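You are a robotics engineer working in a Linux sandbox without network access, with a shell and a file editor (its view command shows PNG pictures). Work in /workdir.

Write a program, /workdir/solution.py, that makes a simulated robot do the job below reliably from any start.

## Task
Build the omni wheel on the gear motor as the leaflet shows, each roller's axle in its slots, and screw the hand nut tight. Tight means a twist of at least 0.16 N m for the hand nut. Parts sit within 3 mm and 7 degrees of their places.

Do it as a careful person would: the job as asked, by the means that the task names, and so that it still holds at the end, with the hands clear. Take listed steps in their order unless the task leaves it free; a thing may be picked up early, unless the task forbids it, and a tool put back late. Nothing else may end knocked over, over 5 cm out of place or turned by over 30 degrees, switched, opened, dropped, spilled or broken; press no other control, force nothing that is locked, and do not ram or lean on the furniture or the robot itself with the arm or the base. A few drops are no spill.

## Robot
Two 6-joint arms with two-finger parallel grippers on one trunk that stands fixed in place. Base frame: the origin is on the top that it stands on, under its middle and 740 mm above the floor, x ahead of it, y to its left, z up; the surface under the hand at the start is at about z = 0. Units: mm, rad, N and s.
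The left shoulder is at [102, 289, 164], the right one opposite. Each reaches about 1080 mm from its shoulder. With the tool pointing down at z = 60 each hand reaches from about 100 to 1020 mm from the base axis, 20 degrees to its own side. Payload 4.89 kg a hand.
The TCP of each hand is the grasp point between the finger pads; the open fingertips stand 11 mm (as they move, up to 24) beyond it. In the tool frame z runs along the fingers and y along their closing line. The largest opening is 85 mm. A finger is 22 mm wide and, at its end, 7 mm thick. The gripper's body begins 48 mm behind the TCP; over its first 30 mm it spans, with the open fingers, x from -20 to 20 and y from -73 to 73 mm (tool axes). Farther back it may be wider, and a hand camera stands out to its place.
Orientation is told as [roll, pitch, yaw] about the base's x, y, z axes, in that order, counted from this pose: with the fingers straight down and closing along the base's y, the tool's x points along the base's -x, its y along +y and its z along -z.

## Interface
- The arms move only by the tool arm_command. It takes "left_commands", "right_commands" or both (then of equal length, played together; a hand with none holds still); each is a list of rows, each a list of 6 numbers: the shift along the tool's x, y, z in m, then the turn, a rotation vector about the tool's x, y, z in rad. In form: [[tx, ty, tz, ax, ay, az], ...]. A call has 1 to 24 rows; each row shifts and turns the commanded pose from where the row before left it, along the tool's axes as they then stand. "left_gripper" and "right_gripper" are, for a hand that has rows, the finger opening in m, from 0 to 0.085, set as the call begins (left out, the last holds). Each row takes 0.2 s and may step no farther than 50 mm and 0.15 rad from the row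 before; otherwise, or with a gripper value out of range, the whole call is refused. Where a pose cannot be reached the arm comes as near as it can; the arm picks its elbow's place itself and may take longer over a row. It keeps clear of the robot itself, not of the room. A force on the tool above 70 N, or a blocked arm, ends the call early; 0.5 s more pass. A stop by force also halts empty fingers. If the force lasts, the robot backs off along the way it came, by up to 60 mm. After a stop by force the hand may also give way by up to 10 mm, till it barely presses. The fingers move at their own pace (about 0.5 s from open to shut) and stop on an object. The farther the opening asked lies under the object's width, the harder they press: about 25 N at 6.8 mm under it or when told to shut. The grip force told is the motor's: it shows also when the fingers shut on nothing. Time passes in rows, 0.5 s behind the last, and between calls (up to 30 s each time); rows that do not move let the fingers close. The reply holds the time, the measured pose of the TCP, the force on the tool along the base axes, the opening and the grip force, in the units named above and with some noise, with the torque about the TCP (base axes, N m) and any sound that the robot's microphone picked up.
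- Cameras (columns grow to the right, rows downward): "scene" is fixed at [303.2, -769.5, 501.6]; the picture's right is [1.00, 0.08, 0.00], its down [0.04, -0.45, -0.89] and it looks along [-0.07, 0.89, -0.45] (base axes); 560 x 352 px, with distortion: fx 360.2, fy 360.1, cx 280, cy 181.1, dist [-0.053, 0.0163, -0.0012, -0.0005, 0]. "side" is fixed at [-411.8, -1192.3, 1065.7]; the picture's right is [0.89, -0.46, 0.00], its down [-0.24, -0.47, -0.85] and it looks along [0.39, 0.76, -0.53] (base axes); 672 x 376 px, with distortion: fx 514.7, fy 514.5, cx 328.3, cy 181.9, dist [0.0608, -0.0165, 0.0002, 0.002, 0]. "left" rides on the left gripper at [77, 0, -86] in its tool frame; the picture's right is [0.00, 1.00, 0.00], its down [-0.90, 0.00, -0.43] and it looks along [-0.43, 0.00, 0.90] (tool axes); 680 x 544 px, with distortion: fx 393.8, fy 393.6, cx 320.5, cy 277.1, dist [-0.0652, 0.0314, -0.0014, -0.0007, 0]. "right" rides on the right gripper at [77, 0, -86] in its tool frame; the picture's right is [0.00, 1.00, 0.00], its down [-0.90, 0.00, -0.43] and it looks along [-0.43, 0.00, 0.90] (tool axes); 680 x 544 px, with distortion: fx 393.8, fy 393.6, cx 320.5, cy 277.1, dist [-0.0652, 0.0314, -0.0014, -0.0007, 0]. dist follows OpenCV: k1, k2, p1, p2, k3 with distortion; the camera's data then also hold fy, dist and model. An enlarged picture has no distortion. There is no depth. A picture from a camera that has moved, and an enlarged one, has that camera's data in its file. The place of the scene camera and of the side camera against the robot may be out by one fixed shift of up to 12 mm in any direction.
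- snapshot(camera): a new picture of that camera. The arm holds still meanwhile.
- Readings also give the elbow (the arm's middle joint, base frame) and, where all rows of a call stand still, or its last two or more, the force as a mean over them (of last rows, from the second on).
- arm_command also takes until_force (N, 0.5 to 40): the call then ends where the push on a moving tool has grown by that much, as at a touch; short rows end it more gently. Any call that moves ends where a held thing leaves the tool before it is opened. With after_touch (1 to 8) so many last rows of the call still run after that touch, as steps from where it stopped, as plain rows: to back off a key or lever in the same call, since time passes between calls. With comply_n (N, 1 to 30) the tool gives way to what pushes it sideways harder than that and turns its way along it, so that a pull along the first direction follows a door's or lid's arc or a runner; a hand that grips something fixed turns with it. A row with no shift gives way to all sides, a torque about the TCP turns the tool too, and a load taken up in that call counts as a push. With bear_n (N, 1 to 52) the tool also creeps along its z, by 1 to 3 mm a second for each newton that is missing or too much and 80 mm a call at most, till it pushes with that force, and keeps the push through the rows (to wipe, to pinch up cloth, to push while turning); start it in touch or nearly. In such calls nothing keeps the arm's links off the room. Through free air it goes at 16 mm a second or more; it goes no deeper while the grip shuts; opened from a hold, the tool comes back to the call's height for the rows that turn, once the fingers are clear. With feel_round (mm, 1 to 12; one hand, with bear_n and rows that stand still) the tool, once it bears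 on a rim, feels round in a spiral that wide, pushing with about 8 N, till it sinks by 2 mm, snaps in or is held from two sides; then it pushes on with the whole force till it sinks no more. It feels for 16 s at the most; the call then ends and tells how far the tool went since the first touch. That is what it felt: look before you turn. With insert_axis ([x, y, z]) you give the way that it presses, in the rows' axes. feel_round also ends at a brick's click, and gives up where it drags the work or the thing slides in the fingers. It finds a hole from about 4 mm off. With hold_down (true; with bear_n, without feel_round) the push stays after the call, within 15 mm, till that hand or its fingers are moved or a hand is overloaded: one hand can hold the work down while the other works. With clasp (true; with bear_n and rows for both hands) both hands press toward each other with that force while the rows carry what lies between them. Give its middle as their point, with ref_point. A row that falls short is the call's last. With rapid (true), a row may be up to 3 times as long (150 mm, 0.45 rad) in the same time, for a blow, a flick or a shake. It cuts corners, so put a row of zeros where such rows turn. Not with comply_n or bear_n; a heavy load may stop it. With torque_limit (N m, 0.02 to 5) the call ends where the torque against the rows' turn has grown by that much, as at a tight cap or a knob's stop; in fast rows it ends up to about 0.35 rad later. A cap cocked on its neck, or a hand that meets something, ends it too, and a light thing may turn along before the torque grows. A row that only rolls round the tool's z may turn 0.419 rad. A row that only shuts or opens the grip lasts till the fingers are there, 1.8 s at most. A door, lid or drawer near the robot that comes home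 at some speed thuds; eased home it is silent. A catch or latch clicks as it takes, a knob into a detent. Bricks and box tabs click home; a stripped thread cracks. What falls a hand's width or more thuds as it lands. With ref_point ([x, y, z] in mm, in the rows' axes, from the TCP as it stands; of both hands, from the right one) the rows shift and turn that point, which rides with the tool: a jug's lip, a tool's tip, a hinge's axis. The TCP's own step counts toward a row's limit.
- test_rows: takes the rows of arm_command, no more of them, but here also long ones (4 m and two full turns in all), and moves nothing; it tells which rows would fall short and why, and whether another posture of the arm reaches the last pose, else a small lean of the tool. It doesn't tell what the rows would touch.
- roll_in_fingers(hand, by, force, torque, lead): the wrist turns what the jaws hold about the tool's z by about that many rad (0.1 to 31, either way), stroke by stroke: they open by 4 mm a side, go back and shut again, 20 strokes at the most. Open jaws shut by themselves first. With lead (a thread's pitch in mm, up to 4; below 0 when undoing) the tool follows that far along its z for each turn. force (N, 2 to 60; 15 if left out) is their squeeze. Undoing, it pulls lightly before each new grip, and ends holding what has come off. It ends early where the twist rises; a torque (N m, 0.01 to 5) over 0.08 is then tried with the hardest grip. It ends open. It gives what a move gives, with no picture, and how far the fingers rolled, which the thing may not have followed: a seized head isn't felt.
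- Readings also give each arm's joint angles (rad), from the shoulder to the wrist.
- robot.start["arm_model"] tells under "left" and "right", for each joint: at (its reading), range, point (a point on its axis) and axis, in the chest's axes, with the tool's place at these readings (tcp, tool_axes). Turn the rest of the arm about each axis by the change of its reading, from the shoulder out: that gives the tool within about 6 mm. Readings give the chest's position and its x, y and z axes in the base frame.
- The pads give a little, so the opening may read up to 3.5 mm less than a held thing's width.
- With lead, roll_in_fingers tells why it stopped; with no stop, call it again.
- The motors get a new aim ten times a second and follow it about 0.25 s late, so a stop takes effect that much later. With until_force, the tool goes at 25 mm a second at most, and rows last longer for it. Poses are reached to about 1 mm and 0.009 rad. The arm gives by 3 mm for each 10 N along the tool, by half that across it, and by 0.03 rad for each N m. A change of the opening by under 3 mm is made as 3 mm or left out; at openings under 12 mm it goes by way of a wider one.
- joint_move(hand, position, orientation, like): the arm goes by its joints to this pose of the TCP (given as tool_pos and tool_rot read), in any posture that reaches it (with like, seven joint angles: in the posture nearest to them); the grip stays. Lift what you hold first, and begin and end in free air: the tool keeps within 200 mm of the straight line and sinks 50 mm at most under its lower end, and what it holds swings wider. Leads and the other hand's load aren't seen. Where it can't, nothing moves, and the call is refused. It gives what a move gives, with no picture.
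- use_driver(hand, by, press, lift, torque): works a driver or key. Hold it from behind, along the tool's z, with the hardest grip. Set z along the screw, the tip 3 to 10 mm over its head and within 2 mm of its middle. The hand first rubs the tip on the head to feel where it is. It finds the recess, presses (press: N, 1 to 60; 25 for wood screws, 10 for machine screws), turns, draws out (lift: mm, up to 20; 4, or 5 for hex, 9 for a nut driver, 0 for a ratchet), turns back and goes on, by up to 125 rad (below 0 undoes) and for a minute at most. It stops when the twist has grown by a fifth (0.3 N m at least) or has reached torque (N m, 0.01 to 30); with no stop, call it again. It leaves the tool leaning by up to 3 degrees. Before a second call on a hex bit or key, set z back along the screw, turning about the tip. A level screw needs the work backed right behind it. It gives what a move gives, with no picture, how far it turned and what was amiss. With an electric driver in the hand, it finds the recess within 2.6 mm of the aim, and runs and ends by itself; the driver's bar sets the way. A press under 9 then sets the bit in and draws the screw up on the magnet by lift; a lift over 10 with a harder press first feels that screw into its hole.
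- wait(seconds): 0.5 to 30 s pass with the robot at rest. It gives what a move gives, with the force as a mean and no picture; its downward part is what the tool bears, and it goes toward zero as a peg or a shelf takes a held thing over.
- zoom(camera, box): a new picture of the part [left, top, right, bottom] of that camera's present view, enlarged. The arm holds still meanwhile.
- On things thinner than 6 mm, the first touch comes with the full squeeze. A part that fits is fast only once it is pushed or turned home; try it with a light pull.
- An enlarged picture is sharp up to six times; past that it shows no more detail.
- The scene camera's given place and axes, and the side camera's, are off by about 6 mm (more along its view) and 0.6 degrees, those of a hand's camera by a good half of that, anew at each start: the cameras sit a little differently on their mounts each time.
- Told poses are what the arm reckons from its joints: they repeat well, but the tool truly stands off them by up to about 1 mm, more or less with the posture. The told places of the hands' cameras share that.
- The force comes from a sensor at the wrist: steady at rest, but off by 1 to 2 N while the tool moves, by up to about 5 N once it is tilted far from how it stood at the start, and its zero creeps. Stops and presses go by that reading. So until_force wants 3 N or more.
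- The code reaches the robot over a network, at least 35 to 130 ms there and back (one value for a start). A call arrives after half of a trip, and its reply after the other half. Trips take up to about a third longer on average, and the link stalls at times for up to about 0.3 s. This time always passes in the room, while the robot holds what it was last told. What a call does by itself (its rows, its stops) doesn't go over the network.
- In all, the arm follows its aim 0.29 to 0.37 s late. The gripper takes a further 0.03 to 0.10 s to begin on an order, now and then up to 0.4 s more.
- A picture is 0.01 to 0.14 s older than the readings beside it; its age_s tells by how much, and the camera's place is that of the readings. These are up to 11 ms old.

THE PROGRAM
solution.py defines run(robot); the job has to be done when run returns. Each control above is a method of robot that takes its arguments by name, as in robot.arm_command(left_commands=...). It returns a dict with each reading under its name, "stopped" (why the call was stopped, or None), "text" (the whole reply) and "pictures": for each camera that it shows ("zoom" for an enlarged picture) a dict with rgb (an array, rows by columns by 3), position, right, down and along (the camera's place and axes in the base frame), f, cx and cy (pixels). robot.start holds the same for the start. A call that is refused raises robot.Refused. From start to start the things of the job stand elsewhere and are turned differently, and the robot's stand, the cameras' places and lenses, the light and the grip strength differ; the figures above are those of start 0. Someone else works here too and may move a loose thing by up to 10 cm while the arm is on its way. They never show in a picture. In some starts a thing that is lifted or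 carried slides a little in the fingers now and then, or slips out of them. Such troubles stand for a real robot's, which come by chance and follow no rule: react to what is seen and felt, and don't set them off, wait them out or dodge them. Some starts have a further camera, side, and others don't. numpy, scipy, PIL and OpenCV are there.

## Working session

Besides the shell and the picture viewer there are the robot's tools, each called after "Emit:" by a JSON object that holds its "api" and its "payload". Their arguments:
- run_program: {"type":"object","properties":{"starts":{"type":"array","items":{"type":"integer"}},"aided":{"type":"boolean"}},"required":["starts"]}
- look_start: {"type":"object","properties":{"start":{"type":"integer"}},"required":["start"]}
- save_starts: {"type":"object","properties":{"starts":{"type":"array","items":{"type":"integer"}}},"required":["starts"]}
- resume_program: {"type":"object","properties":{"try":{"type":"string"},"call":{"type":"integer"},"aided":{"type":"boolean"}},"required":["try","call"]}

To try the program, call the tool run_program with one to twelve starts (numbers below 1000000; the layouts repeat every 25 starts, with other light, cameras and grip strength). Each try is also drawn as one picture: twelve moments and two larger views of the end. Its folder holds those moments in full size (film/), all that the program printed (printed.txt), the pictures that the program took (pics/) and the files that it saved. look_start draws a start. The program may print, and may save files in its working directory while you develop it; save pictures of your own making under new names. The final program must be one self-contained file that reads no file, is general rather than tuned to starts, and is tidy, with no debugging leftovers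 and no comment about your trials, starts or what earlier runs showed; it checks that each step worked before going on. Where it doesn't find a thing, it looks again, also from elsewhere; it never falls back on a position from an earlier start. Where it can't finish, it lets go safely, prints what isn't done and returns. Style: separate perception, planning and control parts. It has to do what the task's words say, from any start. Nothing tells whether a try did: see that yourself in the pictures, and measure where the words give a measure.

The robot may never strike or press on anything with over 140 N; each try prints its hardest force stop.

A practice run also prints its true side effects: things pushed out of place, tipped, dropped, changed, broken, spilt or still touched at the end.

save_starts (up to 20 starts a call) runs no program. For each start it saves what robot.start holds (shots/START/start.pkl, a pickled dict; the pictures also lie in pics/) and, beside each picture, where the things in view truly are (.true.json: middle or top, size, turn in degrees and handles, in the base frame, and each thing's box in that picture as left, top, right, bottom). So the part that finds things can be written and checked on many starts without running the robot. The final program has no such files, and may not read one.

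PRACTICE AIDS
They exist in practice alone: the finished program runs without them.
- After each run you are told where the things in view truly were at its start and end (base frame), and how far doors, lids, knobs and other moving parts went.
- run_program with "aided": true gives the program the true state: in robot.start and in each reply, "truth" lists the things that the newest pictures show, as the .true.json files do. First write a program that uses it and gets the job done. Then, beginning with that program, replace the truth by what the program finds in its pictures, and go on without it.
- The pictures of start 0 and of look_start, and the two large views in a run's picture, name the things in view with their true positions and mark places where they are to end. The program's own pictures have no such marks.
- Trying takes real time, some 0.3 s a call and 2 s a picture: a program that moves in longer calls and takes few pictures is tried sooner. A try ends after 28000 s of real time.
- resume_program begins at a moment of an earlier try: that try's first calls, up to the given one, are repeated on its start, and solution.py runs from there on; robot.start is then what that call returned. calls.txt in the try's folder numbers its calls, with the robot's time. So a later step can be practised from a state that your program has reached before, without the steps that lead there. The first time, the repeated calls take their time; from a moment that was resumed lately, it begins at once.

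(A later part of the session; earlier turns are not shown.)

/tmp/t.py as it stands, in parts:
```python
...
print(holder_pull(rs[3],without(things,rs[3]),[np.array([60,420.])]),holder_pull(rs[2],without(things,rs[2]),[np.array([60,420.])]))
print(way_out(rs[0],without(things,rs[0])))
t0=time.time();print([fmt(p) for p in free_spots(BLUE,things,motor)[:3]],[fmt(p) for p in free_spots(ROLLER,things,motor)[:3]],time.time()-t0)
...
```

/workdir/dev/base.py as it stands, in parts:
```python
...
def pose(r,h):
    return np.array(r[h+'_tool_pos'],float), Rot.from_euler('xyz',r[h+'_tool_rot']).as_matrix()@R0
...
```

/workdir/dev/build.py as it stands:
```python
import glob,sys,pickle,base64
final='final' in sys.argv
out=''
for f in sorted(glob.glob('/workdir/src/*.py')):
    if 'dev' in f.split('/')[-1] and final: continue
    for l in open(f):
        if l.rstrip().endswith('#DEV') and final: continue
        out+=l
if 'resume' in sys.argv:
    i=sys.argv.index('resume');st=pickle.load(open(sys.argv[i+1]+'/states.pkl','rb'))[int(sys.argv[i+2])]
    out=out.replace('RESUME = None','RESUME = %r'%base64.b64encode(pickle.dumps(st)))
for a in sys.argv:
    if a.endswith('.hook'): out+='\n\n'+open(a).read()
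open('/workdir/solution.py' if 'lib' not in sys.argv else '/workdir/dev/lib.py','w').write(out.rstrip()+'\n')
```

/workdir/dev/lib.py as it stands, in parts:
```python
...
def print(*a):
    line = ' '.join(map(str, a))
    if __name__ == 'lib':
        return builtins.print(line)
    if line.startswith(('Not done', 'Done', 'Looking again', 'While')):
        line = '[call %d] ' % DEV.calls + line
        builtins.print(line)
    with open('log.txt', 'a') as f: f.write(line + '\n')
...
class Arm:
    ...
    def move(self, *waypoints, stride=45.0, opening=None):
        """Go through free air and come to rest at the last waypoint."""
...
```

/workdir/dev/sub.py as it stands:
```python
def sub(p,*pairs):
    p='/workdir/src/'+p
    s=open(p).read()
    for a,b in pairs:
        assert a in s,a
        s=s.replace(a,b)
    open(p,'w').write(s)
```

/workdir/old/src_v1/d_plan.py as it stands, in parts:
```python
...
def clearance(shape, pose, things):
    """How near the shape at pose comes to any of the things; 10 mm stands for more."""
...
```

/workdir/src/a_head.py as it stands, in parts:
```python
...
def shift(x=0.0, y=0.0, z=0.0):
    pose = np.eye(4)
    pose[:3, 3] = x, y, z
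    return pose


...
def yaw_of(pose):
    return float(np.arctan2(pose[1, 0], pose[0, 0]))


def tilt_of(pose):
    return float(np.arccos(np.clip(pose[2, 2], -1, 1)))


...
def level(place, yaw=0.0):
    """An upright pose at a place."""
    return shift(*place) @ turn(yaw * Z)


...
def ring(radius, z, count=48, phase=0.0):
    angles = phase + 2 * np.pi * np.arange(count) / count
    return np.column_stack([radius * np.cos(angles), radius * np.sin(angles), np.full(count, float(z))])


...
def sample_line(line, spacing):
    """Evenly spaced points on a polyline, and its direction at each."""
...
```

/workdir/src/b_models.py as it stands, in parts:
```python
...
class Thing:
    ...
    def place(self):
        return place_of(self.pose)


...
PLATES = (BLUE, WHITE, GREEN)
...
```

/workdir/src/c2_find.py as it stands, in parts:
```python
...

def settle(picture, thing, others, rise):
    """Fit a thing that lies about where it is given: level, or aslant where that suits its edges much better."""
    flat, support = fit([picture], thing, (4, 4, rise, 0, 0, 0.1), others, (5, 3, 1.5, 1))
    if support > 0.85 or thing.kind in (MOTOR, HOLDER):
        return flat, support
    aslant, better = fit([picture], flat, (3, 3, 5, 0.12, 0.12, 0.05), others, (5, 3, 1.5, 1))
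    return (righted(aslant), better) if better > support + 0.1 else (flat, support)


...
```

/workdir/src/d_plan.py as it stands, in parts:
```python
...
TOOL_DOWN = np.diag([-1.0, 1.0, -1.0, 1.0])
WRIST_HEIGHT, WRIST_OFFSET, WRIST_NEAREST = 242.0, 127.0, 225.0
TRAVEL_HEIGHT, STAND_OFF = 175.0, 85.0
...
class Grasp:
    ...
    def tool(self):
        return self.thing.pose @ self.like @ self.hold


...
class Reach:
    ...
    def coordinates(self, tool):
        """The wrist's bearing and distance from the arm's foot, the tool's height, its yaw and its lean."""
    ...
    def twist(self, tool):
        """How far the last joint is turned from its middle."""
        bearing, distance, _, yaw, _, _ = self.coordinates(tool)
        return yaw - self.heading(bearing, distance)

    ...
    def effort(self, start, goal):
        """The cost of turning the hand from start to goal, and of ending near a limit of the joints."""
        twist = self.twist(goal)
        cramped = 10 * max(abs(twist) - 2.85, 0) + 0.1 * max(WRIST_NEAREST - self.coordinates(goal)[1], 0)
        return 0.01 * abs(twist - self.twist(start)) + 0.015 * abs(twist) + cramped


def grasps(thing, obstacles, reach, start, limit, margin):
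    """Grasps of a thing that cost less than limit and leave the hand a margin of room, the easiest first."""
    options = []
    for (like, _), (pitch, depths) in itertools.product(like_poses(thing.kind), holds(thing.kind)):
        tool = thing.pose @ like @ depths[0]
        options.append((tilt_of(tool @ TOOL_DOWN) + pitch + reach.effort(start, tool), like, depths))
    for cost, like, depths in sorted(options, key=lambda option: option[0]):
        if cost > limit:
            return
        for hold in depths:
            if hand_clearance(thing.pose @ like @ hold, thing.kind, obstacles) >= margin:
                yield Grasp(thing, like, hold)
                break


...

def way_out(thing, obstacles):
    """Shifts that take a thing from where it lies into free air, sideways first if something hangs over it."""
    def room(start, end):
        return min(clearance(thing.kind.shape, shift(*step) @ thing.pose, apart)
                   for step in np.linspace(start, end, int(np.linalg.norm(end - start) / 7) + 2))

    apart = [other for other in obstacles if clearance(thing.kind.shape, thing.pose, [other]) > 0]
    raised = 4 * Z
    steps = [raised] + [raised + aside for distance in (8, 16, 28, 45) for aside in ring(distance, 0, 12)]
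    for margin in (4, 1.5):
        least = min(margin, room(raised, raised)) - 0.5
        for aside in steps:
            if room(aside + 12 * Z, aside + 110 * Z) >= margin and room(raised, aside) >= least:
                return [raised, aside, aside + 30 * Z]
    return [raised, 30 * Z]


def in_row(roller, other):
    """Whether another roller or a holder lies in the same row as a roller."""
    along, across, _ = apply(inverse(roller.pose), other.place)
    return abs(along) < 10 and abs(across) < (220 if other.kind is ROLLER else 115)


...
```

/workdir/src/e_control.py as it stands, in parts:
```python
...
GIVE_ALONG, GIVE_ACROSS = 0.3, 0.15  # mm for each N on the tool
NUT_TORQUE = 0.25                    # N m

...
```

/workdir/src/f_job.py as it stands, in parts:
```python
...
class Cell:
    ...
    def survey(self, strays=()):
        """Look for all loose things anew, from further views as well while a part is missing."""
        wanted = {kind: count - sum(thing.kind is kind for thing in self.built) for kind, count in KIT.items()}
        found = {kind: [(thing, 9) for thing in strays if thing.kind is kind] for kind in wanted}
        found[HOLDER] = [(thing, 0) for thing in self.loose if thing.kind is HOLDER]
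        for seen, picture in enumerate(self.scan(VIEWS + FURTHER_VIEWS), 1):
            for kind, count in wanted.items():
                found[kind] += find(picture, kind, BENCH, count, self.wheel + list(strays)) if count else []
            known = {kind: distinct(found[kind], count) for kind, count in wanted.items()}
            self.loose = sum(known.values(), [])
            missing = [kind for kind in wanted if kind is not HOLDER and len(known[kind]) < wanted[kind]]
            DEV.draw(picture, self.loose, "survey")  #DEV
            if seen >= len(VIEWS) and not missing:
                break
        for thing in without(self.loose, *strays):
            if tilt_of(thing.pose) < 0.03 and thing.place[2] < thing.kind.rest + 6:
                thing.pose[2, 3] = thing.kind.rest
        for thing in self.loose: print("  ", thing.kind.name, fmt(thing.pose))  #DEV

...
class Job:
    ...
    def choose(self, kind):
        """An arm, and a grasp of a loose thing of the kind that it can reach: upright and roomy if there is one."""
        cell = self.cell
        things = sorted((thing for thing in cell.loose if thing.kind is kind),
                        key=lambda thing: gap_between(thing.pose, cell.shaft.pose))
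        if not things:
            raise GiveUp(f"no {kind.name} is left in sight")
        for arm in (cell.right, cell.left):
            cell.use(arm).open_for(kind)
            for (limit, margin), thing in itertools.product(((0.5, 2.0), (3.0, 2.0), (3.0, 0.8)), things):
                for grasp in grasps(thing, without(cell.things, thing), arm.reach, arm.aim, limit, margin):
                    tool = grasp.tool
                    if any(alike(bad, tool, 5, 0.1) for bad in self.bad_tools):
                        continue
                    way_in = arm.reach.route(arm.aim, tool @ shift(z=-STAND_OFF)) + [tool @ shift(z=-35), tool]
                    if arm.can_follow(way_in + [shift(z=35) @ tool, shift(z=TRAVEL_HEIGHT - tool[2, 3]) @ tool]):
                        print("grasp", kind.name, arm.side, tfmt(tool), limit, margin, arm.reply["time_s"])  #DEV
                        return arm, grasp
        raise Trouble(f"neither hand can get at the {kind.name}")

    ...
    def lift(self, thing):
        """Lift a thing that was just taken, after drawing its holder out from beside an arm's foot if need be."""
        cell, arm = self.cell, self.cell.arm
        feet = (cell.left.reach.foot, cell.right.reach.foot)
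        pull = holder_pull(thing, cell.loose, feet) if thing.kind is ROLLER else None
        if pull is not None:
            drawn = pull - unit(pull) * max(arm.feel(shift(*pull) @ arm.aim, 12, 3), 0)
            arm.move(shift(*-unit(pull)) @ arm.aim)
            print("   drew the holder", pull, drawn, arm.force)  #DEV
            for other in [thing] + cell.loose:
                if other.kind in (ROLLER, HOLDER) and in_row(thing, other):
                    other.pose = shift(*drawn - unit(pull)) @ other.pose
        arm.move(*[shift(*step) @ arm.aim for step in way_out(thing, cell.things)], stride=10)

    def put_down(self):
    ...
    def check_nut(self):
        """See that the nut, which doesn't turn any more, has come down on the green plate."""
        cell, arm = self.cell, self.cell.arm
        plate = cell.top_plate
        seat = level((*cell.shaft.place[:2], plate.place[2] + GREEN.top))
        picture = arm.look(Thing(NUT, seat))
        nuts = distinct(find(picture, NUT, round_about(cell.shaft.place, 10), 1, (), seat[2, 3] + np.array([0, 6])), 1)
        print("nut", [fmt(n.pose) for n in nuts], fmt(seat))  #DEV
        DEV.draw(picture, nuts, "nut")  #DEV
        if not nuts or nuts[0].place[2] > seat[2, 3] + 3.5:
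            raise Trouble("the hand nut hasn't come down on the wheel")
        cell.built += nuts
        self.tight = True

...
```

```bash
cd /workdir; python3 - <<'E'
import sys;sys.path.insert(0,'dev')
from sub import sub
sub('d_plan.py',("WRIST_HEIGHT, WRIST_OFFSET, WRIST_NEAREST = 242.0, 127.0, 225.0","WRIST_HEIGHT, WRIST_OFFSET, WRIST_RANGE = 242.0, 127.0, (225.0, 875.0)"),
('''        twist = self.twist(goal)
        cramped = 10 * max(abs(twist) - 2.85, 0) + 0.1 * max(WRIST_NEAREST - self.coordinates(goal)[1], 0)
''','''        twist, distance = self.twist(goal), self.coordinates(goal)[1]
        cramped = 10 * max(abs(twist) - 2.85, 0) + 0.05 * abs(distance - np.clip(distance, *WRIST_RANGE))
'''),
('''def grasps(thing, obstacles, reach, start, limit, margin):
    """Grasps of a thing that cost less than limit and leave the hand a margin of room, the easiest first."""
    options = []
''','''def attitudes(thing, reach, start):
    """The ways an arm may face a thing to take it, the easiest first: (cost, like-looking turn, holds)."""
    options = []
'''),
('''    for cost, like, depths in sorted(options, key=lambda option: option[0]):
''','''    return sorted(options, key=lambda option: option[0])


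def grasps(thing, obstacles, reach, start, limit, margin):
    """Grasps of a thing that cost less than limit and leave the hand a margin of room, the easiest first."""
    for cost, like, depths in attitudes(thing, reach, start):
'''))
s=open('src/d_plan.py').read()
a=s.index('def way_out');b=s.index('def in_row')
s=s[:a]+'''def rise(tool, start=(0, 0, 0)):
    """Shifts that lift a load: straight up at first, then back along the tool, then up again."""
    first = np.add(start, 18 * Z)
    return [first, first - 60 * tool[:3, 2], first - 60 * tool[:3, 2] + 35 * Z]


def way_out(thing, tool, obstacles):
    """Shifts that take a thing from where it lies into free air, sideways first if something hangs over it."""
    def room(*corners):
        steps = sample_line(np.array(corners), 7)[0]
        return min(clearance(thing.kind.shape, shift(*step) @ thing.pose, apart) for step in [corners[0], *steps])

    apart = [other for other in obstacles if clearance(thing.kind.shape, thing.pose, [other]) > 0]
    raised = 4 * Z
    asides = [raised] + [raised + aside for distance in (8, 16, 28, 45) for aside in ring(distance, 0, 12)]
    for margin, aside, lean in itertools.product((4, 1.5), asides, (tool, TOOL_DOWN)):
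        if (room(aside + 12 * Z, *rise(lean, aside)) >= margin
                and room(raised, aside + 0.1 * Z) >= min(margin, room(raised, raised + 0.1 * Z)) - 0.5):
            return [raised, aside, *rise(lean, aside)]
    return [raised, *rise(TOOL_DOWN)]


'''+s[b:]
open('src/d_plan.py','w').write(s)
sub('f_job.py',('''        for arm in (cell.right, cell.left):
''','''        easy = any(thing.place[1] < 0 or attitudes(thing, cell.right.reach, cell.right.aim)[0][0] < 0.35
                   for thing in things)
        for arm in (cell.right, cell.left) if easy else (cell.left, cell.right):
'''),
('''way_in + [shift(z=35) @ tool, shift(z=TRAVEL_HEIGHT - tool[2, 3]) @ tool]''','''way_in + [shift(*step) @ tool for step in rise(tool)]'''),
('''        arm.move(*[shift(*step) @ arm.aim for step in way_out(thing, cell.things)], stride=10)
''','''        arm.move(*[shift(*step) @ arm.aim for step in way_out(thing, arm.aim, cell.things)], stride=12)
'''),
('''            if tilt_of(thing.pose) < 0.03 and thing.place[2] < thing.kind.rest + 6:
                thing.pose[2, 3] = thing.kind.rest
''','''            if thing.kind not in PLATES or tilt_of(thing.pose) < 0.05:
                height = thing.kind.rest if thing.place[2] < thing.kind.rest + 6 else thing.place[2]
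                thing.pose = level((*thing.place[:2], height), yaw_of(thing.pose))
'''),
("seat[2, 3] + 3.5:","seat[2, 3] + 4.2:"))
sub('c2_find.py',("def settle(picture, thing, others, rise):","def settle(picture, thing, others, lift):"),("(4, 4, rise, 0, 0, 0.1)","(4, 4, lift, 0, 0, 0.1)"))
E
python3 dev/build.py lib; sed -i 's/way_out(rs\[0\],/way_out(rs[0],rs[0].pose@TOOL_DOWN,/' /tmp/t.py; python3 /tmp/t.py | head -7 | cut -c1-200; tail -12 runs/016_start5/calls.txt | tr '\n' ';'
cat > dev/x_torque.py <<'E'

def run(robot):
    def show(tag,r):
        builtins.print(tag,r['right_tool_pos'],r['right_tool_rot'],'F',r['right_wrist_force'],'T',r['right_torque'],r['right_grip_width'],r['stopped'])
    show('start',robot.start)
    show('grip',robot.arm_command(right_commands=[[0]*6]*6,right_gripper=0))
    for k in range(9):
        show('turn',r:=robot.arm_command(right_commands=[[0,0,0,0,0,0.012]]+[[0]*6]*4))
        if abs(r['right_torque'][2])>0.42: break
    for k in range(14):
        show('back',robot.arm_command(right_commands=[[0,0,0,0,0,-0.02]]+[[0]*6]*4))
E
python3 dev/exp.py dev/x_torque.py
```

```text
roller 68 4.5s ['(148.1 110.1 35.9 | 0.0 0.0 18.0)', '(148.1 110.1 35.9 | 0.0 0.0 -162.0)', '(148.7 108.3 35.8 | 6.9 0.0 18.0)']
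hand nut 26 0.0s ['(150.9 -330.4 28.7 | 0.0 22.9 54.0)', '(150.9 -330.4 28.7 | 0.0 -22.9 -126.0)', '(158.2 -338.7 26.9 | 0.0 34.4 -18.0)']
blue plate 9 0.0s ['(413.2 409.2 28.6 | 0.0 11.5 -72.0)', '(365.3 424.8 28.6 | 0.0 11.5 -144.0)', '(409.1 477.9 28.6 | -0.0 -22.9 72.0)']
green plate 25 0.1s ['(429.0 -29.0 27.0 | 0.0 0.0 36.0)', '(429.0 -71.0 27.0 | 0.0 0.0 -36.0)', '(388.9 -16.0 27.0 | 0.0 0.0 108.0)']
[ 10.8155948  -33.28697807  -0.        ] None
[array([0., 0., 4.]), array([0., 0., 4.]), array([ 0.,  0., 22.]), array([ 0.,  0., 82.]), array([  0.,   0., 117.])]
['(285.0 280.0 0.0 | 0.0 0.0 0.0)', '(300.0 280.0 0.0 | 0.0 0.0 0.0)', '(315.0 280.0 0.0 | 0.0 0.0 0.0)'] ['(420.0 85.0 14.1 | 0.0 0.0 0.0)', '(420.0 70.0 14.1 | 0.0 0.0 0.0)', '(420.0 100.0 14.1 | 0.
343 491.4 s arm_command;344 495.5 s arm_command;345 496.6 s arm_command;346 498.4 s arm_command;347 499.7 s arm_command;348 563.9 s roll_in_fingers;349 629.9 s roll_in_fingers;350 654.3 s roll_in_fingers;351 655.5 s arm_command;352 656.8 s arm_command;353 656.9 s zoom;354 660.7 s arm_command;
```

Emit:
{"api": "resume_program", "payload": {"try": "runs/016_start5", "call": 350}}

```text
start 5: the program ran to its end; ended at 692 s after 22 calls; force stops 0; side effects: omni nut is still touched; picture: runs/017_start5/film.png
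truly, at the start (base frame, mm): blue spoke plate middle [346.0, 459.0, 7.0], turned -86.0 degrees; roller middle [83.0, 309.0, 20.0], turned -72.0 degrees; roller middle [99.0, 259.0, 20.0], turned -72.0 degrees; roller middle [116.0, 210.0, 20.0], turned -72.0 degrees; roller middle [132.0, 161.0, 20.0], turned -72.0 degrees; roller middle [149.0, 111.0, 20.0], turned -72.0 degrees; white spoke plate middle [399.0, 147.0, 15.0], turned 63.0 degrees; roller middle [177.0, -9.0, 20.0], turned -82.0 degrees; roller middle [184.0, -61.0, 20.0], turned -82.0 degrees; roller middle [191.0, -112.0, 20.0], turned -82.0 degrees; roller middle [198.0, -164.0, 20.0], turned -82.0 degrees; roller middle [205.0, -217.0, 20.0], turned -82.0 degrees; green spoke plate middle [419.0, -142.0, 5.0], turned -101.0 degrees; hand nut middle [275.0, -305.0, 10.0], turned -5.0 degrees; leaflet middle [630.0, 65.0, 133.0], turned -90.0 degrees
truly, at the end (base frame, mm): blue spoke plate middle [267.0, 81.0, 53.0], turned -18.0 degrees; roller middle [213.0, 98.0, 85.0], turned -18.0 degrees; roller middle [234.0, 32.0, 85.0], turned -127.0 degrees; roller middle [271.0, 20.0, 56.0], turned 90.0 degrees; roller middle [326.0, 61.0, 56.0], turned -18.0 degrees; roller middle [305.0, 128.0, 56.0], turned -126.0 degrees; white spoke plate middle [270.0, 80.0, 75.0], turned 54.0 degrees; roller middle [213.0, 61.0, 56.0], turned 18.0 degrees; roller middle [234.0, 128.0, 56.0], turned -54.0 degrees; roller middle [270.0, 139.0, 85.0], turned -90.0 degrees; roller middle [326.0, 98.0, 85.0], turned -162.0 degrees; roller middle [304.0, 31.0, 85.0], turned -54.0 degrees; green spoke plate middle [270.0, 76.0, 94.0], turned -91.0 degrees; hand nut middle [270.0, 80.0, 109.0], turned 158.0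 degrees; roller holder middle [127.0, 178.0, 11.0], turned -72.0 degrees; roller holder middle [191.0, -113.0, 11.0], turned -82.0 degrees
start [269.8, 79.8, 131.4] [-0.005, -0.002, -0.258] F [0.2, -1.1, -0.1] T [0.21, 0.03, -0.01] 55.1 the twist at the wrist rose to the torque asked for
grip [269.8, 79.9, 131.7] [-0.005, -0.004, -0.258] F [0.2, -0.9, -0.1] T [0.19, 0.06, -0.02] 36.9 None
turn [269.8, 79.8, 131.7] [-0.005, -0.002, -0.262] F [0.6, -0.9, -0.6] T [0.17, 0.07, 0.22] 36.9 None
turn [269.8, 79.8, 131.6] [-0.005, -0.002, -0.271] F [0.2, -1.0, 0.1] T [0.17, 0.01, 0.24] 36.9 None
turn [269.8, 79.8, 131.6] [-0.003, -0.002, -0.286] F [0.2, -1.1, -0.2] T [0.18, 0.02, 0.26] 36.9 None
turn [269.8, 79.8, 131.6] [-0.002, -0.002, -0.298] F [0.3, -1.1, -0.2] T [0.2, 0.0, 0.2] 36.9 None
turn [269.8, 79.8, 131.6] [0.0, -0.002, -0.309] F [0.0, -1.0, -0.2] T [0.2, -0.03, 0.22] 36.9 None
turn [269.8, 79.8, 131.6] [-0.002, -0.004, -0.317] F [0.2, -1.2, -0.6] T [0.2, 0.0, 0.42] 36.9 None
turn [269.7, 79.8, 131.6] [-0.002, -0.003, -0.326] F [-0.1, -1.3, -0.1] T [0.18, 0.0, 0.56] 36.9 None
back [269.7, 79.8, 131.6] [-0.002, -0.003, -0.326] F [-0.1, -1.2, -0.6] T [0.21, -0.02, 0.02] 36.9 None
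back [269.8, 79.8, 131.6] [-0.001, -0.004, -0.314] F [-0.2, -0.7, -0.5] T [0.17, -0.01, -0.29] 36.9 None
back [269.7, 79.8, 131.6] [0.0, -0.004, -0.29] F [-0.2, -0.9, -0.3] T [0.2, -0.01, -0.33] 36.9 None
back [269.7, 79.9, 131.5] [-0.005, -0.004, -0.27] F [-0.1, -1.0, 0.1] T [0.19, 0.01, -0.29] 36.9 None
back [269.7, 79.8, 131.5] [-0.005, -0.005, -0.253] F [-0.5, -0.6, 0.1] T [0.16, -0.04, -0.29] 36.9 None
back [269.7, 79.8, 131.5] [-0.001, -0.005, -0.234] F [-0.2, -1.3, 0.0] T [0.26, -0.01, -0.29] 36.9 None
back [269.6, 79.8, 131.5] [0.0, -0.005, -0.215] F [-0.3, -1.5, -0.1] T [0.3, -0.02, -0.29] 36.9 None
back [269.7, 79.8, 131.5] [-0.002, -0.002, -0.185] F [-0.2, -1.5, -0.1] T [0.25, -0.13, -0.25] 36.9 None
back [269.7, 79.8, 131.5] [-0.002, -0.002, -0.168] F [-0.5, -1.2, -0.2] T [0.21, -0.06, -0.28] 36.9 None
back [269.7, 79.7, 131.5] [-0.002, -0.002, -0.148] F [-0.6, -1.2, -0.6] T [0.23, -0.06, -0.28] 36.9 None
back [269.7, 79.7, 131.5] [-0.002, -0.002, -0.129] F [-0.2, -1.4, -0.2] T [0.24, -0.02, -0.25] 36.9 None
back [269.7, 79.7, 131.5] [-0.002, -0.002, -0.11] F [-0.4, -1.0, -0.2] T [0.2, -0.03, -0.23] 36.9 None
back [269.7, 79.7, 131.5] [-0.002, -0.002, -0.091] F [-0.4, -0.7, -0.1] T [0.14, -0.02, -0.24] 36.9 None
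back [269.7, 79.7, 131.5] [-0.002, -0.002, -0.07] F [-0.4, -0.7, -0.1] T [0.15, -0.03, -0.19] 36.9 None
```

```bash
cd /workdir; sed -i 's/^NUT_TORQUE = 0.25 /NUT_TORQUE = 0.3  /' src/e_control.py; python3 dev/build.py; cat > dev/report.py <<'E'
import sys,glob,re,os
for d in sorted(glob.glob(f'/workdir/runs/{sys.argv[1]}_*')):
    L=open(d+'/log.txt').read().split('\n')
    g=[l for l in L if l.startswith('grasp')]
    held=[l for l in L if l.startswith('   held')]
    big=[l[8:] for l in held if (lambda v:max(abs(x) for x in v[:3])>3 or max(abs(x) for x in v[3:6])>3 or v[6]<0.75)([float(x) for x in re.findall(r'-?[\d.]+',l)])]
    downs=[float(l.split()[1]) for l in L if l.startswith('   down')]
    print(os.path.basename(d),'left',sum(' left ' in l for l in g),'hard',sum(' 3.0 ' in l for l in g),'drew',sum('drew' in l for l in L),'searched',sum('searched' in l for l in L),'offaim',sum('off aim' in l for l in L),'downs>2',[x for x in downs if x>2],'held',big, 'nut',[l[5:30] for l in L if l.startswith('nut')])
    for l in L:
        if 'note:' in l and 'TOUCH' not in l and 'fingers rolled' not in l: print('    ',l[:260])
E
```

```text
(no output)
```

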